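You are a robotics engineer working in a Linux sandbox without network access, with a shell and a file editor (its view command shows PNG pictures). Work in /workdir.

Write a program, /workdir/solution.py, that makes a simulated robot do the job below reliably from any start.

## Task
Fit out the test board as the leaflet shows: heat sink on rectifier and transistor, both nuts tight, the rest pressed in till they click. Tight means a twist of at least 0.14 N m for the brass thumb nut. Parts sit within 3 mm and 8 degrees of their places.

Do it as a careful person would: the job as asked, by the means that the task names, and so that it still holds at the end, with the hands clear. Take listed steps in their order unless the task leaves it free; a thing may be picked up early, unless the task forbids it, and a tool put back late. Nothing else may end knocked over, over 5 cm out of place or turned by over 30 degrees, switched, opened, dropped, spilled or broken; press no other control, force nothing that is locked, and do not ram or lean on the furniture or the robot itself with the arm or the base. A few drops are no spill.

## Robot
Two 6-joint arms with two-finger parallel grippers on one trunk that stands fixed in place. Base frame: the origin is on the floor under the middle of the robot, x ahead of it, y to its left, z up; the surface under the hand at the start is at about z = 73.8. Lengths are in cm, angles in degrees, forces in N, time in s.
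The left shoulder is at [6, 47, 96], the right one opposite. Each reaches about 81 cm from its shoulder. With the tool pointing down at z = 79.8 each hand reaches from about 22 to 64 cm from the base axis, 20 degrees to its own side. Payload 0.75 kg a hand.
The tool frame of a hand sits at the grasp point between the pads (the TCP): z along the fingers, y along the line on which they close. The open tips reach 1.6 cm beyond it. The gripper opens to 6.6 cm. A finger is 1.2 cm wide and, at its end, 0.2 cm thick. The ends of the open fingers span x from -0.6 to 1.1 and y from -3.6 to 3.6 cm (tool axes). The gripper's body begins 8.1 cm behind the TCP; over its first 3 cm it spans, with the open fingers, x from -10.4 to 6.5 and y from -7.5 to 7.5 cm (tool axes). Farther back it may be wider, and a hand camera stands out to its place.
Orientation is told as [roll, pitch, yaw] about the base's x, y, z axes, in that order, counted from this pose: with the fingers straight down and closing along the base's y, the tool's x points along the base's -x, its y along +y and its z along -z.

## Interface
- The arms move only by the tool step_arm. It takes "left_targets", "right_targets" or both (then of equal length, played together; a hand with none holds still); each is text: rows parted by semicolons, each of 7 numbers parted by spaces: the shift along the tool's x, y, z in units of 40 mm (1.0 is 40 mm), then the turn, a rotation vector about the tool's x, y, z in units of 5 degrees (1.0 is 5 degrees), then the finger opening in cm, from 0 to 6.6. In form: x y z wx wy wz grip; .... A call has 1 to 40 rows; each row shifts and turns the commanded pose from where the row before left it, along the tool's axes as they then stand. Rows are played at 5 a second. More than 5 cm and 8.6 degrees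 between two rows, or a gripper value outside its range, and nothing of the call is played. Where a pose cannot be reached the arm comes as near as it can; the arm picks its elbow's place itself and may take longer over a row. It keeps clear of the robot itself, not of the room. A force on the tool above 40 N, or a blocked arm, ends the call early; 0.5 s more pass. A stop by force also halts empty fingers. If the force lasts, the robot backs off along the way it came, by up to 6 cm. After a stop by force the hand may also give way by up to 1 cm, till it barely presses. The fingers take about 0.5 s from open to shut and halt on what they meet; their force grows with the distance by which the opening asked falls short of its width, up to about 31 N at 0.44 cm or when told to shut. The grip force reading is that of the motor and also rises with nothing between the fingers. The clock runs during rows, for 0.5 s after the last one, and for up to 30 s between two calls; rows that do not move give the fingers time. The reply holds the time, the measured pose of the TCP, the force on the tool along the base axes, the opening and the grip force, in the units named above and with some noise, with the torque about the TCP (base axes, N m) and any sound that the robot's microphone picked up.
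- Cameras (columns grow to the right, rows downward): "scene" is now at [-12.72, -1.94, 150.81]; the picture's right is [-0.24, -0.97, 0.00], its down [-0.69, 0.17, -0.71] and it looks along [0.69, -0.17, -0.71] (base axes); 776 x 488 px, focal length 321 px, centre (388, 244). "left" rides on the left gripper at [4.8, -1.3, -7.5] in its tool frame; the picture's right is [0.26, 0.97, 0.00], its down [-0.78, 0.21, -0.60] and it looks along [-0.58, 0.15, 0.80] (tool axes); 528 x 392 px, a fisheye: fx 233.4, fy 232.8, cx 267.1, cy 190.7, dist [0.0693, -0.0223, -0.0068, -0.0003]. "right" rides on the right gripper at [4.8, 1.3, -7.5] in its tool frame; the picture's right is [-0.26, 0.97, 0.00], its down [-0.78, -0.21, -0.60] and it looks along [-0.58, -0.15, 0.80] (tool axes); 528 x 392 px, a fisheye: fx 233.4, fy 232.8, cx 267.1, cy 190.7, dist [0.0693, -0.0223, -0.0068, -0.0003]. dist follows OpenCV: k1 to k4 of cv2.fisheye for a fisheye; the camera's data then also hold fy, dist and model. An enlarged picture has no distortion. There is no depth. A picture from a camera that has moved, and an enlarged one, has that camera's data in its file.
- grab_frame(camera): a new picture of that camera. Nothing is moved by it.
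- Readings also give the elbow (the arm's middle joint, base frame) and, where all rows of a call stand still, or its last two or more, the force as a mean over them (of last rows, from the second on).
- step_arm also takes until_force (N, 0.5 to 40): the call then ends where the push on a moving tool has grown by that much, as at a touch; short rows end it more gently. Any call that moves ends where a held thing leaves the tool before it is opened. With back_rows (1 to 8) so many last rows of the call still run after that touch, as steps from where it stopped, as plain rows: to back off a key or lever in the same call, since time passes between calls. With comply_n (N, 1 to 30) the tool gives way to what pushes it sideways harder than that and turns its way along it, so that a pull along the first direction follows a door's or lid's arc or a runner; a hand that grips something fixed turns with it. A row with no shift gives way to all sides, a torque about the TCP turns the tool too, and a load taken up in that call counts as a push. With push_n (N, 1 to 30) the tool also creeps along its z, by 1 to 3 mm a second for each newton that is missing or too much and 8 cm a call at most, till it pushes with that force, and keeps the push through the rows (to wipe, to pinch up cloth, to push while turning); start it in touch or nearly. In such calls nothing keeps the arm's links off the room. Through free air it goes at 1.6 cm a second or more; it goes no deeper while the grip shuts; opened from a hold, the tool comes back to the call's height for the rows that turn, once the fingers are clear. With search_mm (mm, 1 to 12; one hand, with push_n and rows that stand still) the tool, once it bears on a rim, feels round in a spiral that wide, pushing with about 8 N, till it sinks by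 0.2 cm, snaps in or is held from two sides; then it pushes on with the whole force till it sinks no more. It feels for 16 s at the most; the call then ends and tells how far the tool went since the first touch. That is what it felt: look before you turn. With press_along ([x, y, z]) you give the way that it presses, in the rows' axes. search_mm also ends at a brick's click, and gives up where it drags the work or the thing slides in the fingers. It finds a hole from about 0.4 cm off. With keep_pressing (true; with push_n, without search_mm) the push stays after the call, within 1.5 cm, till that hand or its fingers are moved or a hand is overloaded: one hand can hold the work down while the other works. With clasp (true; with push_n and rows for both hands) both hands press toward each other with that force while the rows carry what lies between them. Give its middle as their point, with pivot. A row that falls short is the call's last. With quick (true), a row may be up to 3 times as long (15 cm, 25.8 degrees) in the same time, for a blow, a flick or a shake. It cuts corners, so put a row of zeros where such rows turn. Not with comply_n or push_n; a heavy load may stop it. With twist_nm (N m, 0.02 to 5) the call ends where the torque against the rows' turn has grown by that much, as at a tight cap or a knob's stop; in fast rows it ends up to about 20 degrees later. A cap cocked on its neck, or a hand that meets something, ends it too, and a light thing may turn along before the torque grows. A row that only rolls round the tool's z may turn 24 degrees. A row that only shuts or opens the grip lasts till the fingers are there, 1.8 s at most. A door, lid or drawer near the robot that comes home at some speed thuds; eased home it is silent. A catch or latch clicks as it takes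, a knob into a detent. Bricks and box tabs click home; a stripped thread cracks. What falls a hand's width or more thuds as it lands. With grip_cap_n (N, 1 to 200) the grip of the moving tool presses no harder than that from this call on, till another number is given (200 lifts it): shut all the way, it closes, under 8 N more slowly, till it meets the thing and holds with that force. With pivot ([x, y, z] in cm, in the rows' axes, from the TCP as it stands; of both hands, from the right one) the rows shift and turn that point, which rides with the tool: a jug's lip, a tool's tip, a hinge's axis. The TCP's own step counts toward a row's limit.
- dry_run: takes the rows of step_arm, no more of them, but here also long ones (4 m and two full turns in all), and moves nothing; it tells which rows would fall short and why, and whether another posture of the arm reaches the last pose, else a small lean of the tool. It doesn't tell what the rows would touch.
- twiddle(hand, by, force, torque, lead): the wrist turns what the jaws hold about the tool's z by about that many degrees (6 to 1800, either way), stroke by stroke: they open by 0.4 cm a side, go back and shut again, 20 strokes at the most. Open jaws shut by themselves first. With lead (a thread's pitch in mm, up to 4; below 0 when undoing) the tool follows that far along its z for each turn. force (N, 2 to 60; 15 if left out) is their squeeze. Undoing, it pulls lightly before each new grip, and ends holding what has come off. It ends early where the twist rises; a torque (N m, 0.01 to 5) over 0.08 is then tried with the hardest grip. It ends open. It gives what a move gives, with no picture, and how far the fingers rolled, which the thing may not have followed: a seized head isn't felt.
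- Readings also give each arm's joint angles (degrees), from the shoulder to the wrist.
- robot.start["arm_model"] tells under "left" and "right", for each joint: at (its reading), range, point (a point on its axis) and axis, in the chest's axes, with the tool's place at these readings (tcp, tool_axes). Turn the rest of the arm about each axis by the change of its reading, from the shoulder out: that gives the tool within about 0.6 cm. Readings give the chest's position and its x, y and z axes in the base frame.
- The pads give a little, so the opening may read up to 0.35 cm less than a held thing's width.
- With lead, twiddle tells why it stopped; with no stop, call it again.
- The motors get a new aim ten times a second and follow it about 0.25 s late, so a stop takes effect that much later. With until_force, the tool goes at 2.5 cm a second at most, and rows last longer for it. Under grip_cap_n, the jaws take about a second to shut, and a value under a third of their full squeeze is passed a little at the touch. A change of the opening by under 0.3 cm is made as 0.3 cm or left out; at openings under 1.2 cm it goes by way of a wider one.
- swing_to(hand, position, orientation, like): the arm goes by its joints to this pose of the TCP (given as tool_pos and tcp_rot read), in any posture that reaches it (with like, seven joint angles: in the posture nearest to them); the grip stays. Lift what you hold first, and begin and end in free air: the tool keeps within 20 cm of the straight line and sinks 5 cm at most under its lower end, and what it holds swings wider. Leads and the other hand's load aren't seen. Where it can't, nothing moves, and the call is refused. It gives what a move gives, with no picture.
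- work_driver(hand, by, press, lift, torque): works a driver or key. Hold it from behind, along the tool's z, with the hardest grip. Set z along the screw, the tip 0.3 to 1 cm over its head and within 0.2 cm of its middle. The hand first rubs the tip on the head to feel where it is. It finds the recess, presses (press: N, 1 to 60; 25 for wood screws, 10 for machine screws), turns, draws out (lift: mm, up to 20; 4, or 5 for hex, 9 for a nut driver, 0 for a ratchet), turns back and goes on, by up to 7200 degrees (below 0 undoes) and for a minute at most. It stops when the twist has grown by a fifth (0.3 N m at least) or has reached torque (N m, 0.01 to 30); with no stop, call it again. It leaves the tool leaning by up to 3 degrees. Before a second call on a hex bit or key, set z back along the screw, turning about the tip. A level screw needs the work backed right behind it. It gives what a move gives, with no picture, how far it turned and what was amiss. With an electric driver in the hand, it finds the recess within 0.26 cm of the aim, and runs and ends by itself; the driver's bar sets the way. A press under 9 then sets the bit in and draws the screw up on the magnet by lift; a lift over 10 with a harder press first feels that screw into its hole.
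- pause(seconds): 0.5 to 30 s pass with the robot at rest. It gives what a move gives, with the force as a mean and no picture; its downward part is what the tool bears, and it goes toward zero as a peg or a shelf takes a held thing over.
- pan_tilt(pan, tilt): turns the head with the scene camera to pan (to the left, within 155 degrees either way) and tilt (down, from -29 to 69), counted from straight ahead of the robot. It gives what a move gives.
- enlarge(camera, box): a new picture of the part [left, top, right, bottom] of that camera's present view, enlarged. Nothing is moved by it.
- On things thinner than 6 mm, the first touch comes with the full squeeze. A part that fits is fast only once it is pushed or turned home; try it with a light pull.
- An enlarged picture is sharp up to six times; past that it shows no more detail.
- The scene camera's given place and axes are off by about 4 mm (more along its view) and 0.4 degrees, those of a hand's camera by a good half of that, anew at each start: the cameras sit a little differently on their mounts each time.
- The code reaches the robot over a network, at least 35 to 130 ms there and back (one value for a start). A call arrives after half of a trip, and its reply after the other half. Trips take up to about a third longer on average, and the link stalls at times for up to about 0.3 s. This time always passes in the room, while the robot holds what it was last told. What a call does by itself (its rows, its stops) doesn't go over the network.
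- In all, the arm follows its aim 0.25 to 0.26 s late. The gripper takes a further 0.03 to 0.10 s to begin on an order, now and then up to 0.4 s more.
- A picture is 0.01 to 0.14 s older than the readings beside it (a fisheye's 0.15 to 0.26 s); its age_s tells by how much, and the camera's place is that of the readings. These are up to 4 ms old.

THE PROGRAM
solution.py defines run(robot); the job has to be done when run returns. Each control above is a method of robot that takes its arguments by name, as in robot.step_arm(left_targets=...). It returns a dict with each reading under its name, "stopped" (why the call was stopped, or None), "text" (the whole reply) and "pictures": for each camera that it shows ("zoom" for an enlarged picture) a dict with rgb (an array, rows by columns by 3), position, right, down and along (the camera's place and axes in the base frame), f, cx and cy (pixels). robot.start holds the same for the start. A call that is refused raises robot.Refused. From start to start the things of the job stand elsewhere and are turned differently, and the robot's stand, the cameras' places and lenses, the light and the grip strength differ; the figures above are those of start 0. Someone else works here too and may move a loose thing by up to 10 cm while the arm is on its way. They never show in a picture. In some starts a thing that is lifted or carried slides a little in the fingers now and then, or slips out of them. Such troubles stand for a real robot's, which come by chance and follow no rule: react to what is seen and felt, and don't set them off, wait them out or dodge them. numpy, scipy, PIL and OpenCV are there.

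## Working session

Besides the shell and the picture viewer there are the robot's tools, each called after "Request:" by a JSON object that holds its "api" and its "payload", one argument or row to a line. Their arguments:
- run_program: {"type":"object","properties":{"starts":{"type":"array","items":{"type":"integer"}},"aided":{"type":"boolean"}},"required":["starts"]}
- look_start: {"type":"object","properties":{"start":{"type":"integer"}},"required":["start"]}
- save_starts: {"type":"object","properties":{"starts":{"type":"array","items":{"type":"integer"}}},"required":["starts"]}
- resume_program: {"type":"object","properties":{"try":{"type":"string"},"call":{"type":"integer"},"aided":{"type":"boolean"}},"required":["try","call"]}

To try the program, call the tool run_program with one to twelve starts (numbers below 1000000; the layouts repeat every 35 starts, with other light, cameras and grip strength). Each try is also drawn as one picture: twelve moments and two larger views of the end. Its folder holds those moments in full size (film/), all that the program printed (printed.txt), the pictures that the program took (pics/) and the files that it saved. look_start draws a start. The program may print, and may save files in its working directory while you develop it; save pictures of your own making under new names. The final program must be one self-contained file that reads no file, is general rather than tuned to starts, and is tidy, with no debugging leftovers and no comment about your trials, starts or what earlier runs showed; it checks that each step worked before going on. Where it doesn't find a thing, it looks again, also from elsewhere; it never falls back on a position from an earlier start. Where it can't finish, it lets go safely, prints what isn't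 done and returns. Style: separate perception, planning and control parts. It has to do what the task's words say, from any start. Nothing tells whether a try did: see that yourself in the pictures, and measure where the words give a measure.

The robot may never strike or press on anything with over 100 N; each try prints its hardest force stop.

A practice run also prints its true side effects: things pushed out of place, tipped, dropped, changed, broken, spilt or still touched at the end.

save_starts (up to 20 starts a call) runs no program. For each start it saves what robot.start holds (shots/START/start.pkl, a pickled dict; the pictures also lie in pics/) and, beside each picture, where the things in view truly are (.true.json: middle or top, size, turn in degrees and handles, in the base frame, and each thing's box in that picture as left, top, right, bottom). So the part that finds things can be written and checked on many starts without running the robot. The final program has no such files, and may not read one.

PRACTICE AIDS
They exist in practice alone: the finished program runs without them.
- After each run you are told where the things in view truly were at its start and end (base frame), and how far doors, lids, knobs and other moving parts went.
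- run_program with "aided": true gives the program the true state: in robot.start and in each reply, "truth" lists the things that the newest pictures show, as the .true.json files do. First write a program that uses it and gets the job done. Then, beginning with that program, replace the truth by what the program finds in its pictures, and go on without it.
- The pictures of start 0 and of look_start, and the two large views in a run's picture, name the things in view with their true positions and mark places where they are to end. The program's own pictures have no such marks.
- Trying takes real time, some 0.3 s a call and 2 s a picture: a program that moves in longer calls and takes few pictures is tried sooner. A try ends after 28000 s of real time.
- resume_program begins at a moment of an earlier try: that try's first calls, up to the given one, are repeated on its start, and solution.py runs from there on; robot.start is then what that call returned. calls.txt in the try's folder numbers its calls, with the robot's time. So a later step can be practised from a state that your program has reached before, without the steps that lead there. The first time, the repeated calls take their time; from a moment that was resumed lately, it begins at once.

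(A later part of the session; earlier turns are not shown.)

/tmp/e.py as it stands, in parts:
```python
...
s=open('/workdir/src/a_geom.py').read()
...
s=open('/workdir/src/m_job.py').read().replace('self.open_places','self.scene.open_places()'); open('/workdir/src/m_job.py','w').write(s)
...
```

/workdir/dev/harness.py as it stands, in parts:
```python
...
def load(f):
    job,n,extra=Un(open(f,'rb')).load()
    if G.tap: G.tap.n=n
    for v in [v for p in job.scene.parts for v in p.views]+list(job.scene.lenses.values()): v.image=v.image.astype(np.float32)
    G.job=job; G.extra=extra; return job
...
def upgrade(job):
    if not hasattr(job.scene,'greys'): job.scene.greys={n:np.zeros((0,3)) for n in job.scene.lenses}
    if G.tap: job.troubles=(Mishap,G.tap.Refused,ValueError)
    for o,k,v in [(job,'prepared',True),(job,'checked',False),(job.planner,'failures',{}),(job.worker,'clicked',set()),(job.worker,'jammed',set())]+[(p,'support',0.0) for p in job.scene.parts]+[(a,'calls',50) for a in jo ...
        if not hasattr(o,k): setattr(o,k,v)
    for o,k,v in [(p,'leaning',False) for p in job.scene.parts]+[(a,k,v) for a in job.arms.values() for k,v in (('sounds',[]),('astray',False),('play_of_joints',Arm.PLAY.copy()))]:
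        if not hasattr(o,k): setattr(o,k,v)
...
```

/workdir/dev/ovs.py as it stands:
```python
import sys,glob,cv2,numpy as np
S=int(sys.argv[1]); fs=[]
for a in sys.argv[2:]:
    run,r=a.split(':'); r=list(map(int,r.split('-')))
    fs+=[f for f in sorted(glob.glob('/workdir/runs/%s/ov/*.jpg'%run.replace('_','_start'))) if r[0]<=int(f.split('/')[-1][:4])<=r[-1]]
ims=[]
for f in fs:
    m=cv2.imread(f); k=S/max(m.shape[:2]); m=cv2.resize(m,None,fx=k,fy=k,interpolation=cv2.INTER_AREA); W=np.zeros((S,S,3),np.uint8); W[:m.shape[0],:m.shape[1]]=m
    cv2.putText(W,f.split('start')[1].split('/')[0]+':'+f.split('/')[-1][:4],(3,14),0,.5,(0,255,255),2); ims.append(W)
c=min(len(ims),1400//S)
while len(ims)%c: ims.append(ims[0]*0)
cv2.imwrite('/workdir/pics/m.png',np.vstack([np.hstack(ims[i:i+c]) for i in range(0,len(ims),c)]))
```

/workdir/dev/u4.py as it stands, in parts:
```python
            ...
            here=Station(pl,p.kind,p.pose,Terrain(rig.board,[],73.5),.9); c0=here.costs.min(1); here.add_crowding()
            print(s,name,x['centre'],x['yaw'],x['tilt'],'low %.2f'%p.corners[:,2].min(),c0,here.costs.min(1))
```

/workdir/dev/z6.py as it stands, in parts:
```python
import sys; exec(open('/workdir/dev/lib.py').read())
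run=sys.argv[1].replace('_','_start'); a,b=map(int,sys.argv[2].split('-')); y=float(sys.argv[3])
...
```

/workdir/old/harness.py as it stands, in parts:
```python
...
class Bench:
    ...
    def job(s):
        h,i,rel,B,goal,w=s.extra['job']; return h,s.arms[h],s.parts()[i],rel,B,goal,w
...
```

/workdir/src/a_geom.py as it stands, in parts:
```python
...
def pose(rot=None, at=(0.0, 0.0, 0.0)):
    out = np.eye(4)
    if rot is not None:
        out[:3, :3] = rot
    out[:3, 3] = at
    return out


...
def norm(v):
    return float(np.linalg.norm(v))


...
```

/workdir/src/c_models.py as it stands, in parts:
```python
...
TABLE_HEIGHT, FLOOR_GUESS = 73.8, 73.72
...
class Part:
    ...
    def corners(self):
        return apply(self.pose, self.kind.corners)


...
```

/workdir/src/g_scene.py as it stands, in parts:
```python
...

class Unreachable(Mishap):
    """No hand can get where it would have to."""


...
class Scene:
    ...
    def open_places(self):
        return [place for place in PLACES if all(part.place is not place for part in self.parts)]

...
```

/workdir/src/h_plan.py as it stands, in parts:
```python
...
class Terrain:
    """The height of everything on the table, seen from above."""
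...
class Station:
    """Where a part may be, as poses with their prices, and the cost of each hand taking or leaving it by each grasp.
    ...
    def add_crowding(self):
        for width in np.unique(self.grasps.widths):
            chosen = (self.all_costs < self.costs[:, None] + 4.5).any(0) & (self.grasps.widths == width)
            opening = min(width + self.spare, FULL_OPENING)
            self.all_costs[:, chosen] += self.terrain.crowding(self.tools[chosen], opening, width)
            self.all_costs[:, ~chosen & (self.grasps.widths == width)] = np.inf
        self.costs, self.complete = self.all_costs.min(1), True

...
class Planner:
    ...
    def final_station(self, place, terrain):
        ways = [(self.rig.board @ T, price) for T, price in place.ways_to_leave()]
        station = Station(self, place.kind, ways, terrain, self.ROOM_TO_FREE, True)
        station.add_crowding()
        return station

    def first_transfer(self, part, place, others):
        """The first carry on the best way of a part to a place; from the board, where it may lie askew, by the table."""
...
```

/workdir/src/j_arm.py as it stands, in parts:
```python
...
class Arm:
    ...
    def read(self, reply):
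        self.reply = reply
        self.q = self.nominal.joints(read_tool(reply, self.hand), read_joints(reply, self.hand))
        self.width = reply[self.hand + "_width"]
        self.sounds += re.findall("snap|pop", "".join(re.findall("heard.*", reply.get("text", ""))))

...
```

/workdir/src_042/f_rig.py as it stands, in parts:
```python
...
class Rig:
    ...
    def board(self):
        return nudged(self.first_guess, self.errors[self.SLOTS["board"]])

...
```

```bash
cd /workdir; cat > dev/z8.py <<'E'
import sys; exec(open('/workdir/dev/lib.py').read()); os.chdir('/tmp')
def note(*a,**k): print(*a)
for a in sys.argv[1:]:
    run,n,name=a.split(':'); job=load('/workdir/runs/%s/cp%s.pkl'%(run.replace('_','_start'),n)); upgrade(job); sc,pl=job.scene,job.planner; pl.failures={}
    part=[p for p in sc.parts if p.kind.name.startswith(name) and not p.place][0]; place=[p for p in sc.open_places() if p.kind is part.kind][0]
    others=sc.others(part); print(a,part.centre-job.rig.board[:3,3],'low %.2f'%part.corners[:,2].min(),part.pose[:3,2],'near',[(p.kind.name,p.centre-part.centre) for p in others if norm(p.centre-part.centre)<6])
    floor=float(np.clip(part.corners[:,2].min()-0.05,TABLE_HEIGHT-0.3,TABLE_HEIGHT))
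    here=Station(pl,part.kind,[(part.pose,0.0)],Terrain(job.rig.board,others,floor),pl.ROOM_TO_PICK); r=np.isfinite(here.costs).sum(); here.add_crowding()
    end=pl.final_station(place,Terrain(job.rig.board,others))
    print('  reachable',r,'free',np.isfinite(here.costs).sum(),here.costs.min(),'final',np.isfinite(end.costs).sum(),end.costs.min())
    t=time.time()
    try: pl.first_transfer(part,place,others)
    except Mishap as e: print('  ',e)
    print('  %.1fs'%(time.time()-t))
E
OMP_NUM_THREADS=1 python3 dev/z8.py 044_392:656:purple 044_399:1086:control 044_400:99:transi; python3 dev/ovs.py 450 044_392:656 044_399:1086 044_400:99
```

```text
044_392:656:purple [-10.74   4.59  -1.21] low 73.73 [-0.47  0.88  0.00] near []
  reachable 105 free 0 inf final 82 0.005320697528161892
   no way is found to take the purple can to its place
  0.6s
044_399:1086:control [ -7.85 -46.66  -1.84] low 73.30 [-0.85 -0.52 -0.09] near []
  reachable 76 free 0 inf final 77 0.00532113307253639
   no way is found to take the control card to its place
  0.2s
044_400:99:transi [ 4.09 14.84 -1.29] low 73.67 [ 0.00 -0.00 -1.00] near [('black capacitor', array([-4.90, -1.33,  0.27]))]
  reachable 118 free 14 0.27473211072897075 final 9 2.5125710625111273
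   no way is found to take the transistor to its place
  0.2s
```

View /workdir/pics/m.png

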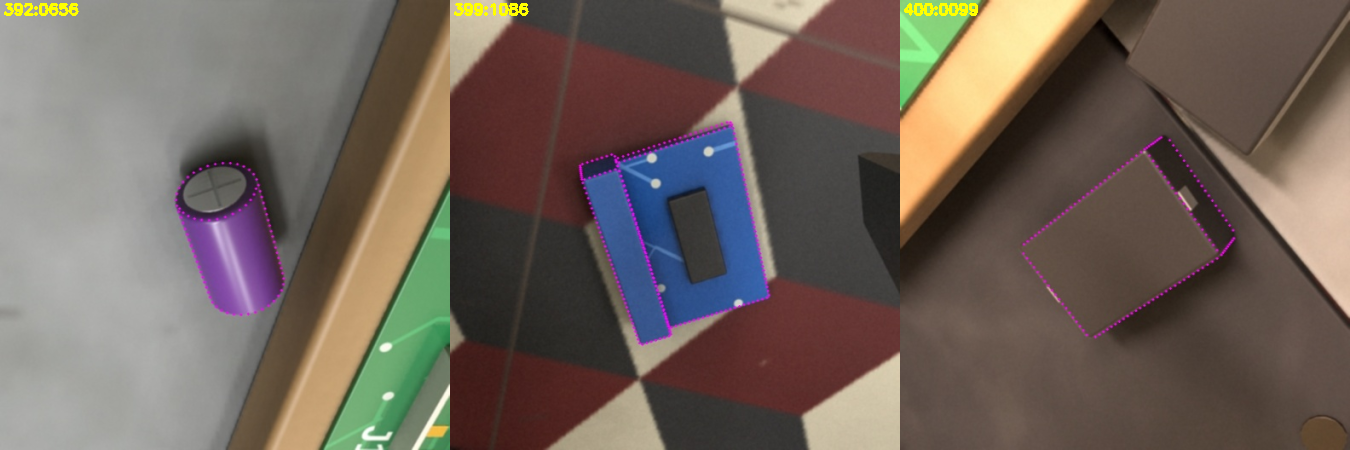

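```bash
cd /workdir; wc -l src/*.py; ls; cat src/c_models.py
```

```text
    96 src/a_geom.py
   116 src/b_shape.py
   316 src/c_models.py
   187 src/d_view.py
   117 src/e_kin.py
   121 src/f_rig.py
   233 src/g_find.py
   316 src/g_scene.py
   402 src/h_plan.py
   157 src/j_arm.py
   434 src/k_skills.py
   160 src/m_job.py
  2655 total
__pycache__
dev
old
pics
runs
shots
solution.py
src
src_040
src_042
start0


# =============================================================================================
# Models: the gripper, the parts and the board
# =============================================================================================

TIP = np.array([0.28, 0.0, 1.6])
TIP_HALF_WIDTH = 0.44
FULL_OPENING = 6.6
CAMERA_PLACES = {"left": (4.77, -1.27, -7.5), "right": (4.77, 1.27, -7.5)}


def prism(sections):
    """Solid through rectangles, each given as (z, x from, x to, y from, y to)."""
    return Solid([(x, y, z) for z, x0, x1, y0, y1 in sections for x in (x0, x1) for y in (y0, y1)])


def finger(side):
    """A shut finger in the tool frame: blade, knuckle and carriage."""
    end, waist = (1.6, -0.16, 0.72, 0.0, 0.18), (-4.1, -2.4, 2.0, 0.5, 2.4)
    pieces = ([end, waist], [waist, (-5.2, -2.9, 3.1, 0.6, 2.6), (-6.5, -2.9, 3.1, 0.7, 2.6)],
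              [(-6.5, -2.1, 2.1, 0.7, 2.6), (-8.3, -2.1, 2.1, 0.7, 2.6)])
    return [prism([(z, x0, x1, side * y0, side * y1) for z, x0, x1, y0, y1 in piece]) for piece in pieces]


FINGERS = {side: finger(side) for side in (-1, 1)}
PALM = [prism([(-8.1, -2.2, 2.2, -7.6, 7.6), (-11.0, -2.2, 2.2, -7.6, 7.6)]),
        prism([(-11.0, -3.0, 3.0, -3.0, 3.0), (-23.0, -3.0, 3.0, -3.0, 3.0)]),
        prism([(-9.5, -10.4, -5.0, -2.4, 2.4), (-11.7, -11.3, -2.0, -2.4, 2.4), (-14.0, -8.5, -2.0, -2.4, 2.4)])]
LENS = prism([(-7.0, 4.6, 5.8, -2.3, 2.3), (-8.2, 2.0, 6.6, -2.6, 2.6), (-9.4, 2.0, 6.0, -2.6, 2.6)])

BLACK, GREY, BROWN = (45, 45, 45), (180, 180, 180), (150, 80, 45)
BRASS, ORANGE, YELLOW = (200, 140, 25), (240, 145, 45), (250, 215, 50)
PURPLE, BLUE, TEAL, RED = (136, 65, 180), (55, 110, 210), (50, 180, 178), (230, 65, 55)
SPOTS = np.array(list(itertools.product((-0.62, 0.0, 0.62), repeat=3)))


class Kind:
    """A kind of part, with its origin in the middle of its foot, z up and x along its length.

    folds tells how many turns about z leave it the same (0: any). Each grip gives the point midway
    between two spots that can be pinched, the way from there to one of them, and how much it is shunned.
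    """

    def __init__(self, name, size, solids, folds, grips, drawn=None, lines=()):
        self.name, self.size, self.solids, self.folds = name, np.array(size, float), solids, folds
        self.shape = Shape(drawn or solids, lines, 0.2 if drawn else 0.12)
        self.coarse = Shape(solids, lines, 0.3 if drawn else 0.25)
        self.colour = max(solids, key=lambda solid: (solid.colour != BLACK, solid.hull.volume)).colour
        self.lid = name.endswith("can")
        self.with_lid = Shape(solids, ring_lines(0.8 * size[0], UP * size[2])) if self.lid else self.shape
        self.marked = len(solids) == 1
        self.bleed = {BLACK: 0.2, GREY: 0.0}.get(self.colour, 0.7)
        self.spots = [solid.middle + (solid.corners.max(0) - solid.middle) * SPOTS for solid in solids]
        self.corners = np.vstack([solid.corners for solid in solids])
        self.middle, self.span = UP * size[2] / 2, norm(size)
        self.grips = grips + [(self.middle, self.middle, 0.8)]
        count = folds or 24
        self.alike = np.array([pose(turn("z", 360 * i / count)) for i in range(count)])
        self.upended = pose(turn("x", 180), 2 * self.middle)

    def nearest_like(self, T, other):
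        """Of the poses that look the same as T, the one turned most like another."""
        relative = T[:3, :3].T @ other[:3, :3]
        angle = math.degrees(math.atan2(relative[1, 0] - relative[0, 1], relative[0, 0] + relative[1, 1]))
        step = 360 / self.folds if self.folds else 1e-3
        return T @ pose(turn("z", round(angle / step) * step))

    def levelled(self, T):
        """A round part's pose spun about its axis till its x is level."""
        return T if self.folds else T @ pose(turn("z", math.degrees(math.atan2(-T[2, 0], T[2, 1]))))

    def coloured_spots(self, eye):
        """Colour of each solid, with those spots inside it that no solid of another colour hides."""
        for solid, spots in zip(self.solids, self.spots):
            for other in self.solids:
                if other.colour != solid.colour:
                    spots = spots[~other.hides(spots, eye)]
            yield solid.colour, spots


def ring_lines(diameter, at):
    """A circle that shows on a level face."""
    ring = circle(diameter, 16)
    return [(a + at, b + at, unit(UP - 0.17 * unit(a + b)), unit(UP + 0.17 * unit(a + b)), RIDGE)
            for a, b in zip(ring, np.roll(ring, -1, 0))]


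def hole_lines(diameter, at):
    rim = circle(diameter, 12)
    return [(a + at, b + at, UP, -unit(a + b), RIDGE) for a, b in zip(rim, np.roll(rim, -1, 0))]


def heat_sink():
    plate = block((13.4, 3.6, 0.4), UP * 0.2, GREY)
    fins = [block((5.0, 0.22, 2.1), (0, y, 1.45), GREY) for y in np.linspace(-1.7, 1.7, 8)]
    holes = hole_lines(0.6, (-5.6, 0, 0.4)) + hole_lines(0.6, (5.6, 0, 0.4))
    return Kind("heat sink", (13.4, 3.6, 2.5), [plate, block((5.0, 3.6, 2.1), UP * 1.45, GREY)], 2,
                box_grips(1.3, 5.0, 3.6), [plate] + fins, holes)


def box_grips(height, length, width, cost=0.0):
    """Grips on a box's faces, and on opposite upright edges."""
    at, x, y = UP * height, length / 2, width / 2
    return [(at, (x, 0, 0), cost), (at, (0, y, 0), cost), (at, (x - 0.03, y - 0.03, 0), cost + 1.2),
            (at, (x - 0.03, 0.03 - y, 0), cost + 1.2)]


def box_kind(name, size, colour, height, folds=2, more_grips=()):
    return Kind(name, size, [block(size, UP * size[2] / 2, colour, 0.08)], folds,
                box_grips(height, *size[:2]) + list(more_grips))


def flat_kind(name, size, colour, folds):
    """A low box that needs no push, so it may also be held high up and near one side."""
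    x, y = size[0] / 2, size[1] / 2
    aside = [grip for k in (-1, 1) for inset, cost in ((0.55, 0.5), (0.3, 1.0))
             for grip in (((0, k * (y - inset), 1.0), (x, 0, 0), cost), ((k * (x - inset), 0, 1.0), (0, y, 0), cost))]
    return box_kind(name, size, colour, 0.8, folds, box_grips(1.05, *size[:2], 0.3) + aside)


def can_kind(name, diameter, height, colour, grip_height):
    return Kind(name, (diameter, diameter, height), [drum(diameter, height, UP * height / 2, colour, radius=0.05)], 0,
                [(UP * grip_height, (diameter / 2, 0, 0), 0.0)])


KINDS = {kind.name: kind for kind in (
    flat_kind("rectifier", (2.8, 2.8, 1.2), BROWN, 4),
    flat_kind("transistor", (3.6, 2.4, 1.2), BLACK, 2),
    heat_sink(),
    Kind("nut", (2.1, 2.1, 1.2), [drum(2.08, 0.85, UP * 0.775, BRASS), drum(1.3, 0.4, UP * 0.2, BRASS)], 0,
         [(UP * 0.78, (1.05, 0, 0), 0.0), (UP * 0.98, (1.05, 0, 0), 0.6)]),
    Kind("transformer", (2.4, 2.2, 2.6), [block((2.4, 2.2, 0.8), UP * 0.4, BLACK, 0.05),
                                          block((2.44, 0.84, 1.8), UP * 1.7, BLACK, 0.03),
                                          block((1.68, 2.2, 1.56), UP * 1.6, ORANGE, 0.3)], 2,
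         [(UP * 1.6, (1.2, 0, 0), 0.0), (UP * 1.55, (0, 1.1, 0), 0.1)]),
    box_kind("grey capacitor", (3.6, 2.2, 3.0), GREY, 1.7),
    box_kind("black capacitor", (3.6, 1.6, 2.6), BLACK, 1.55),
    Kind("choke", (3.2, 2.0, 3.8), [block((3.2, 2.0, 0.8), UP * 0.4, BLACK, 0.1),
                                    drum(2.8, 1.42, UP * 2.3, ORANGE, "y", 0.15)], 2,
         [(UP * 2.3, (1.5, 0, 0), 0.0), (UP * 3.0, (0, 0.75, 0), 0.3)] + box_grips(2.3, 3.0, 1.5)[2:]),
    can_kind("purple can", 1.25, 2.1, PURPLE, 1.3),
    can_kind("blue can", 1.6, 2.6, BLUE, 1.5),
    box_kind("relay", (2.1, 1.7, 2.0), TEAL, 1.3),
    box_kind("yellow capacitor", (2.6, 1.3, 2.1), YELLOW, 1.3),
    can_kind("buzzer", 1.5, 1.5, BLACK, 1.05),
    Kind("control card", (4.4, 1.0, 3.4), [block((4.4, 1.0, 0.8), UP * 0.4, BLUE),
                                           block((4.4, 0.28, 2.6), UP * 2.1, BLUE),
                                           block((2.2, 0.2, 0.9), (0, -0.24, 2.06), BLACK)], 1,
         [(UP * 1.25, (2.2, 0, 0), 0.0), (UP * 2.7, (0, 0.15, 0), 0.3)]),
    box_kind("fuse carrier", (3.0, 1.2, 1.8), RED, 1.2),
)}

# What the leaflet shows: the number of the step, the kind of part, its place on the board, and how it is fixed.
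LAID, SCREWED, CLICKED = "laid", "screwed", "clicked"
LEAFLET = (
    (2, "rectifier", (-5.4, 6.0, 0.0), LAID),
    (2, "transistor", (-1.0, 6.0, 0.0), LAID),
    (3, "heat sink", (-3.0, 6.0, 1.2), LAID),
    (4, "nut", (-8.6, 6.0, 1.6), SCREWED),
    (4, "nut", (2.6, 6.0, 1.6), SCREWED),
    (5, "choke", (8.0, 6.0, 0.0), CLICKED),
    (5, "transformer", (8.2, 1.2, 0.0), CLICKED),
    (5, "grey capacitor", (3.0, 1.2, 0.0), CLICKED),
    (5, "black capacitor", (-2.4, 1.2, 0.0), CLICKED),
    (5, "black capacitor", (-7.6, 1.2, 0.0), CLICKED),
    (6, "purple can", (8.4, -2.8, 0.0), CLICKED),
    (6, "blue can", (4.7, -2.8, 0.0), CLICKED),
    (6, "blue can", (1.0, -2.8, 0.0), CLICKED),
    (6, "relay", (-3.4, -2.8, 0.0), CLICKED),
    (6, "yellow capacitor", (-8.0, -2.8, 0.0), CLICKED),
    (7, "buzzer", (6.0, -6.2, 0.0), CLICKED),
    (7, "control card", (-1.0, -6.2, 0.0), CLICKED),
    (7, "fuse carrier", (-7.6, -6.2, 0.0), CLICKED),
)
TABLE_HEIGHT, FLOOR_GUESS = 73.8, 73.72
BOARD_HEIGHT = 75.56
BOARD_FRAME = (23.6, 19.1)
WALL, STUD_DIAMETER, STUD_HEIGHT = 0.32, 0.5, 2.6
PITCH, FLUTES, FIRST_THREAD = 0.08, 16, 0.53


class Place:
    """Where a part belongs, in the board's frame: x to the right, y to the back, z up from its face."""

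    def __init__(self, step, name, at, fixing):
        self.step, self.kind, self.at, self.fixing = step, KINDS[name], np.array(at), fixing
        self.pose = pose(None, at)
        self.wall_height = 0.0 if at[2] else 0.36 if fixing == LAID else 0.59
        self.entry = self.wall_height or STUD_HEIGHT - at[2]

    def ways_to_leave(self):
        """The poses in which the part may be let go there, each with how much it is shunned.

        A part that is only laid in its socket drops into line from a small turn, or with one end still raised.
        """
        if self.fixing == LAID and self.wall_height:
            return [(pose(turn("z", yaw) @ turn("y", roll), self.at + UP * self.kind.size[0] * abs(math.radians(roll)) / 2),
                     0.5 * abs(yaw) + 0.3 * abs(roll)) for yaw in (0, -1.5, 1.5) for roll in (0, -3, 3, -5.5, 5.5)]
        return [(shifted(self.pose, UP * FIRST_THREAD * (self.fixing == SCREWED)), 0.0)]

    def ways_to_sit(self, like):
        """The part's seated pose that is turned most like another, and then those in which it isn't right down."""
        seated = self.kind.nearest_like(self.pose, like)
        ways = [seated] + [shifted(seated, UP * FIRST_THREAD)] * (self.fixing == SCREWED)
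        for side in np.vstack([np.eye(3)[:2], -np.eye(3)[:2]]) if self.wall_height else ():
            length = np.abs(side) @ self.kind.size
            ways += turned(shifted(seated, 0.25 * side), self.at - side * length / 2, np.cross(side, UP),
                           [math.degrees(self.wall_height / length)])
        return ways

    def rim(self, out, height):
        """Corners of the part's outline, widened by out, at a height over the board."""
        size = self.kind.size
        if self.kind.folds == 0:
            corners = circle(size[0] + 2 * out, 24)
        else:
            corners = np.array([[-1, -1, 0], [1, -1, 0], [1, 1, 0], [-1, 1, 0]]) * (size / 2 + out)
        return corners + self.at + UP * height

    def wall_lines(self):
        """Outer top edges of the socket's white wall."""
        corners = self.rim(WALL, self.wall_height)
        return [(a, b, UP, unit(np.cross(b - a, UP)), GRADED) for a, b in zip(corners, np.roll(corners, -1, 0))]

    def wall(self):
        return Solid(np.vstack([self.rim(WALL, 0.0), self.rim(WALL, self.wall_height)]))


PLACES = list(itertools.starmap(Place, LEAFLET))
SOCKETS = [place for place in PLACES if place.wall_height]
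BOARD_SHAPE = Shape([], [line for place in SOCKETS for line in place.wall_lines()], 0.2)


class Part:
    """A part and its pose when last seen, with the close views of it there and how sure it is which end is its top."""

    def __init__(self, kind, T, sureness=0.0):
        self.kind, self.pose, self.sureness = kind, T, sureness
        self.views, self.support, self.leaning = [], 0.0, False
        self.place = None

    @property
    def well_known(self):
        """Whether one view fitted very well or two agreed, and it is clear which end is its top."""
        return len(self.views) > (self.support < 0.85) and self.sureness >= 0.9

    def sits_at(self, T, highest):
        miss = difference(self.kind.nearest_like(self.pose, T), T)
        return norm(miss[:2]) < 0.3 and -0.3 < miss[2] < highest and norm(miss[3:]) < 6

    @property
    def centre(self):
        return apply(self.pose, self.kind.middle)

    @property
    def corners(self):
        return apply(self.pose, self.kind.corners)


def standing(kind, rot):
    """The pose of a part, turned so, that touches a level top at z = 0 with its middle over the origin."""
    middle = rot @ kind.middle
    return pose(rot, (-middle[0], -middle[1], -(kind.corners @ rot[2]).min()))


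def usual(kind, rest):
    """Whether a way to rest is upright or about the lowest."""
    return rest[2, 2] > 0.9 or rest[2, 2] > -0.9 and apply(rest - RESTS[kind][0], kind.middle)[2] < 0.06


def resting_poses(kind):
    """The ways a part can rest on a level top, lowest first."""
    hull = Solid(kind.corners)
    ways = {}
    for down in (-UP, (0, 1, 0), (0, -1, 0), UP, (1, 0, 0), (-1, 0, 0)):
        towards = hull.planes[:, :3] @ down
        facing = hull.planes[towards > 0.9]
        normal = facing[np.argmax((facing[:, :3] @ kind.middle + facing[:, 3]) / (facing[:, :3] @ down)), :3]
        normal = np.array(down, float) if kind.folds == 0 else normal
        if any(angle_between(T[:3, :3] @ normal, other) < 10 for other in ways for T in kind.alike):
            continue
        ways[tuple(normal)] = standing(kind, Rotation.align_vectors([-UP], [normal])[0].as_matrix())
    return sorted(ways.values(), key=lambda T: round(apply(T, kind.middle)[2], 1))


def ways_to_lie(kind):
    """Resting poses at all headings, without those that would look the same, and whether each is a usual one."""
    count = 12 * math.ceil(norm(kind.size[:2]) / 1.9)
    ways = {}
    for rest, heading in itertools.product(RESTS[kind], np.arange(count) * 360 / count):
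        T = pose(turn("z", heading)) @ rest
        looks = [np.r_[corners.mean(0), np.cov(corners.T).ravel(), (corners[:, :2] ** 4).mean() * (kind.folds > 0)]
                 for corners in (apply(T, solid.corners) for solid in kind.solids)]
        ways.setdefault(tuple(np.round(np.ravel(looks) + 1e-6, 3)), (T, usual(kind, rest)))
    return list(ways.values())


def laid_flat(kind, T):
    """A pose turned about the part's middle into the nearest way to rest on a level top."""
    T = kind.levelled(T)
    up = max(((rest @ alike)[2, :3] for rest in RESTS[kind] for alike in kind.alike), key=lambda up: up @ T[2, :3])
    rot = Rotation.align_vectors([UP], [T[:3, :3] @ up])[0].as_matrix() @ T[:3, :3]
    return pose(rot, apply(T, kind.middle) - rot @ kind.middle)


RESTS = {kind: resting_poses(kind) for kind in KINDS.values()}
WAYS_TO_LIE = {kind: ways_to_lie(kind) for kind in KINDS.values()}
STUDS = [place.at * (1, 1, 0) for place in PLACES if place.fixing == SCREWED]
BOARD_BODIES = ([block((*BOARD_FRAME, 2.0), -UP)] + [place.wall() for place in SOCKETS]
                + [drum(STUD_DIAMETER, STUD_HEIGHT, at + UP * STUD_HEIGHT / 2) for at in STUDS])
MAT_SPOTS = np.array([(x, y, TABLE_HEIGHT - BOARD_HEIGHT) for x in np.arange(-18, 18.1, 0.5) for y in np.arange(-15, -1, 0.5)
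                      if abs(x) > 13 and y > -9 or abs(x) < 15 and y < -11])
DECK_FRONT, DECK_HEIGHT = 18.6, 85.2
PEDESTAL_FRONT, PEDESTAL_SIDE, PEDESTAL_HEIGHT = 15.0, 37.0, 92.0
CLUTTER_BEHIND, CLUTTER_SLOPE, CLUTTER_HEIGHT = 12.5, 1.7, 104.0
```

```bash
cd /workdir; cat src/g_find.py
```

```text
# =============================================================================================
# Perception: finding parts
# =============================================================================================

def ramp(value, low, high):
    return np.clip((value - low) / (high - low), 0, 1)


class Features:
    """Edge directions and colour likeness of a view, at a coarse scale around a point.

    lenience is the share of a match's score that doesn't depend on colour, which glare can spoil.
    """

    PIXELS_PER_CM, PAD = 16, 150

    def __init__(self, view, point, lenience=0.15):
        self.view, self.lenience = view, lenience
        self.zoom = min(1.0, self.PIXELS_PER_CM * norm(point - view.eye) / view.focal[0])
        image = cv2.resize(view.image, None, fx=self.zoom, fy=self.zoom, interpolation=cv2.INTER_AREA)
        tones = np.log(image + 25.0)
        gx, gy = (cv2.Sobel(tones, cv2.CV_32F, dx, 1 - dx, scale=1 / 8) for dx in (1, 0))
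        xx, yy, xy = (cv2.GaussianBlur(product.sum(2), (0, 0), 1.0) for product in (gx * gx, gy * gy, gx * gy))
        self.stride = image.shape[1] + 2 * self.PAD
        edges = (xx - yy + 2j * xy) / (xx + yy + 0.02 ** 2)
        self.edges, self.busy = self.padded(edges), self.padded(cv2.blur(np.abs(edges) ** 2, (71, 71)))
        self.hue, saturation, self.value = cv2.split(cv2.cvtColor(view.balanced(image), cv2.COLOR_RGB2HSV))
        self.saturation = saturation * self.value / (self.value + 15)
        self.likenesses = {}

    def padded(self, image):
        return np.pad(image, self.PAD).ravel()

    def likeness(self, colour):
        """How well each pixel could be of that colour, in whatever light."""
        if colour not in self.likenesses:
            hue, saturation, value = cv2.cvtColor(np.float32([[colour]]), cv2.COLOR_RGB2HSV)[0, 0]
            if saturation > 0.2:
                like = np.exp(-0.5 * (wrapped(self.hue - hue) / 13) ** 2) * ramp(self.saturation / saturation, 0.3, 0.7)
            else:
                like = ramp(self.value, 150, 95) if value < 100 else ramp(self.value, 45, 90)
                like = like * ramp(self.saturation, 0.35, 0.2)
            self.likenesses[colour] = self.padded(like.astype(np.float32))
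        return self.likenesses[colour]

    def places(self, points):
        """Where points lie in the padded maps."""
        pixels = np.clip(self.view.project(points), 0, self.view.size - 1)
        return np.rint((pixels + 0.5) * self.zoom - 0.5 + self.PAD).astype(int) @ (1, self.stride)

    def match(self, kind, T, centres):
        """How well a part turned like T, with its middle at each of the centres, explains the picture."""
        view, centre = self.view, apply(T, kind.middle)
        eye, origin = apply(inverse(T), view.eye), view.project(centre)
        bases = self.places(centres)

        def gathered(image, points):
            offsets = np.rint((view.project(points) - origin) * self.zoom).clip(2 - self.PAD, self.PAD - 2)
            return image[(offsets.astype(int) @ (1, self.stride))[:, None] + bases]

        index, points, across, outline = kind.coarse.seen_from(eye)
        points = apply(T, points)
        free = view.unblocked(points)
        if free.sum() < 8:
            return np.zeros(len(centres))
        index, points, across, outline = index[free], points[free], across[free], outline[free]
        along = (view.project(points + 0.01 * kind.coarse.tangents[index] @ T[:3, :3].T) - view.project(points))
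        along = along @ (1, -1j)
        weights = kind.coarse.lengths[index] * np.abs(along) * np.where(outline, 1.0, 0.5)
        phases = -along ** 2 / np.maximum(np.abs(along), 1e-9) ** 2
        edges = ((weights * phases / weights.sum()).astype(np.complex64) @ gathered(self.edges, points)).real
        inside, count = 0.0, 1e-6
        for colour, spots in kind.coloured_spots(eye):
            spots = apply(T, spots)
            likes = gathered(self.likeness(colour), spots[view.unblocked(spots)])
            inside, count = inside + likes.sum(0), count + len(likes)
        ring = (points + 0.25 * across @ T[:3, :3].T)[outline][::2]
        outside = gathered(self.likeness(kind.colour), ring).sum(0) / max(len(ring), 1)
        colouring = self.lenience + (1 - self.lenience) * inside / count
        return np.maximum(edges, 0) * colouring * (1 - kind.bleed * outside)


def grid(reach, step, axes=np.eye(3)[:2]):
    """Shifts within a square around nothing, along two axes."""
    steps = np.arange(-round(reach / step), round(reach / step) + 1) * step
    return np.array(list(itertools.product(steps, repeat=2))) @ axes


def best_matches(features, kind, poses, shifts, count=1, apart=0.4):
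    """The best among shifted copies of some poses, with their scores; no two lie close together."""
    centres = apply(poses[0], kind.middle) + shifts
    scores = np.array([features.match(kind, T, apply(T, kind.middle) + shifts) for T in poses])
    best, found = scores.max(0), []
    while len(found) < count and best.max() > 0:
        i = best.argmax()
        found.append((shifted(poses[scores[:, i].argmax()], shifts[i]), best[i]))
        best[np.linalg.norm(centres - centres[i], axis=1) < apart] = 0
    return found


def marking(features, kind, T, normal):
    """Evidence that a face of a part bears print or a lid: from -1 (plain) over 0 (not seen well) to 1."""
    view, axis = features.view, int(np.abs(normal).argmax())
    spans = kind.size * ((0.75, 0.55, 0.6) if kind.folds else (0.45, 0.45, 0.45))
    steps = [np.arange(-span / 2, span / 2, 0.04) for span in np.delete(spans, axis)]
    plane = np.stack(np.meshgrid(*steps), -1) @ np.delete(np.eye(3), axis, 0)
    points = apply(T, plane + kind.middle + normal * kind.size / 2)
    ray = view.eye - points.mean((0, 1))
    facing = unit(ray) @ T[:3, :3] @ normal
    if facing < 0.15 or view.shows(points[::3, ::3].reshape(-1, 3)).mean() < 0.9:
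        return 0.0
    sharpness = ramp(facing * view.focal[0] / norm(ray), 4, 14) * ramp(facing, 0.15, 0.4)
    if kind.lid:
        rings = [circle(kind.size[0] * share, 48) + kind.middle + normal * kind.size / 2 for share in (0.3, 0.5, 0.86, 0.92)]
        tones = np.log(view.balanced(sample(view.image, view.project(apply(T, rings)))) + 8.0)
        weakest, strongest = tones[..., np.argmin(kind.colour)], tones[..., np.argmax(kind.colour)]
        paleness = np.median(2 * weakest[:2] - strongest[:2]) - np.median(weakest[2:].min(0))
        return float(sharpness * np.clip((paleness - 0.2) / 0.3, -1, 1))
    tones = cv2.GaussianBlur(np.log(sample(view.image, view.project(points)) + 25.0), (0, 0), 0.8)
    texture = np.sqrt(((tones - cv2.GaussianBlur(tones, (0, 0), 4.0)) ** 2).mean())
    return float(sharpness * np.clip((texture - 0.027) / 0.012, -1, 1))


class Sighting:
    """A part fitted to a picture, turned so that the end with the mark is its top.

    sureness tells how clearly the picture shows which end that is.
    """

    def __init__(self, features, kind, fit):
        self.kind, self.pose, self.support = kind, fit.pose, fit.support
        self.centre = apply(fit.pose, kind.middle)
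        self.merit = features.match(kind, fit.pose, self.centre[None])[0] * fit.support
        self.sureness = 0.0 if kind.marked else 9.0
        if kind.marked and self.merit > 0.1:
            self.sureness = marking(features, kind, fit.pose, UP) - marking(features, kind, fit.pose, -UP)
            if self.sureness < 0:
                self.pose, self.sureness = fit.pose @ kind.upended, -self.sureness
            if kind.folds:
                sides = max(marking(features, kind, fit.pose, np.array([0.0, k, 0.0])) for k in (-1, 1))
                self.merit *= 1 - 0.4 * max(sides, 0.0)
            self.merit *= 1 - 0.4 * min(self.sureness, 1.0) * (self.pose[2, 2] < -0.7)


def refined(features, kind, T, reach=0.4, rise=0.12):
    """The sighting of a part that lies near T, in about the same way."""
    poses = turned(T, apply(T, kind.middle), UP, (0, -4, 4, -8, 8))
    starts = [start for start, _ in best_matches(features, kind, poses, grid(reach, 0.08), 2, 0.25)] or [T]
    fits = [fit_shape([features.view], kind.shape, start, (1, 1, rise, 3, 3, 8), (0.25, 0.18, 0.12, 0.08, 0.05),
                      pivot=apply(start, kind.middle)) for start in starts]
    return max((Sighting(features, kind, fit) for fit in fits), key=lambda sighting: sighting.merit)


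def candidates(features, kind, spots, height, anyhow):
    """Rough poses, with their scores, at which a part may rest on a level top near some spots."""
    centres = np.c_[spots, np.full(len(spots), height + kind.size.min() / 2)]
    likeness = features.likeness(kind.colour)
    keep = np.max([likeness[features.places(centres + by)] for by in grid(0.5, 0.5)[::2]], 0) > 0.5
    keep &= features.busy[features.places(centres)] > 0.05
    if not keep.any():
        return []
    anchor = centres[keep].mean(0)
    poses = [shifted(T, np.r_[anchor[:2], height]) for T, common in WAYS_TO_LIE[kind] if common or anyhow]
    return best_matches(features, kind, poses, centres[keep] - anchor, 3, 1.5)


def search_area(pictures, kind, low, high, allowed, height, anyhow, count=6):
    """The best sightings of a kind of part in the features of some pictures, at allowed spots between two corners."""
    found = []
    for window in itertools.product(*(np.array_split(np.arange(a, b, 0.22), math.ceil((b - a) / 10))
                                      for a, b in zip(low, high))):
        spots = np.stack(np.meshgrid(*window), -1).reshape(-1, 2)
        spots = spots[allowed(spots)]
        above = np.c_[spots, np.full(len(spots), height + 1.0)]
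        features = max(pictures, key=lambda f: sum(f.view.shows(above[::23], border).sum() for border in (5, 25, 50)))
        spots = spots[features.view.shows(above, 8)]
        if len(spots):
            found += [(score, T, features) for T, score in candidates(features, kind, spots, height, anyhow)]
    sightings, tried = [], []
    for score, T, features in sorted(found, key=lambda entry: -entry[0]):
        centre = apply(T, kind.middle)
        if score > 0.15 and len(tried) < count and all(norm(centre - other) > 1.2 for other in tried):
            tried.append(centre)
            sightings.append(refined(features, kind, T))
    return sightings


def other_ways(features, kind, centre, height):
    """Sightings of a part near a point for each way in which it may lie: flat or, if none fits well, leaning."""
    ways = {}
    for way, _ in WAYS_TO_LIE[kind]:
        ways.setdefault(tuple(np.round(way[2, :3], 2)), []).append(shifted(way, np.r_[centre[:2], height]))
    flat = [refined(features, kind, start, 0.2) for poses in ways.values()
            for start, _ in best_matches(features, kind, poses, grid(1.6, 0.16))]
    flat, leaning = sorted(flat, key=lambda sighting: -sighting.merit), []
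    for sighting in flat[:3] if flat and flat[0].support < 0.88 else ():
        poses = [T for heading in range(0, 180, 30) for T in
                 turned(sighting.pose, sighting.centre, turn("z", heading)[0], (-16, -8, 8, 16))]
        poses = [shifted(T, UP * (height - apply(T, kind.corners)[:, 2].min())) for T in poses]
        leaning += [refined(features, kind, start, 0.2, 0.3)
                    for start, _ in best_matches(features, kind, poses, grid(0.8, 0.08), 2, 0.2)]
    for sighting in flat + leaning:
        sighting.merit *= 0.9 if sighting in flat else 0.82
    return flat + leaning


def backing(views, sighting):
    """How well earlier views bear out a sighting."""
    fits = [fit_shape([view], sighting.kind.shape, sighting.pose, (0.2, 0.2, 0.2, 1.5, 1.5, 2), pivot=sighting.centre)
            for view in views]
    return sum(fit.support for fit in fits) / max(len(fits), 1)


def found_in_hand(view, kind, grip):
    """The fit of a held part, searched around the pose it had; the view and the poses are told in the tool's frame."""
    def fitted(start, slide, pitch):
        return fit_shape([view], kind.with_lid, start, (slide, 0.06, slide, 0.4, pitch, 0.8),
                         (0.2, 0.12, 0.08, 0.05, 0.05), pivot=TIP)

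    def merit(fit):
        change = np.r_[apply(fit.pose @ inverse(grip), TIP) - TIP, difference(fit.pose, grip)[4] / 10]
        return fit.length * (fit.support - 0.6) - (0.2 + fit.length / 25) * math.log1p((change @ change) / 0.25 ** 2)

    fits = [fitted(grip, 0.1, 0.7)]
    if fits[0].support > 0.93:
        return fits[0]
    centre = apply(grip, kind.middle)
    features, across = Features(view, centre, 1.0), unit(np.cross(np.eye(3)[1], centre - view.eye))
    for start in turned(grip, TIP, np.eye(3)[1], (0, -5, 5, -11, 11, -18, 18, -26, 26, -36, 36)):
        for start, _ in best_matches(features, kind, [start], np.arange(-0.9, 0.91, 0.03)[:, None] * across, 2, 0.15):
            fits.append(fitted(start, 0.15, 2.0))
    return max(fits, key=merit)
```

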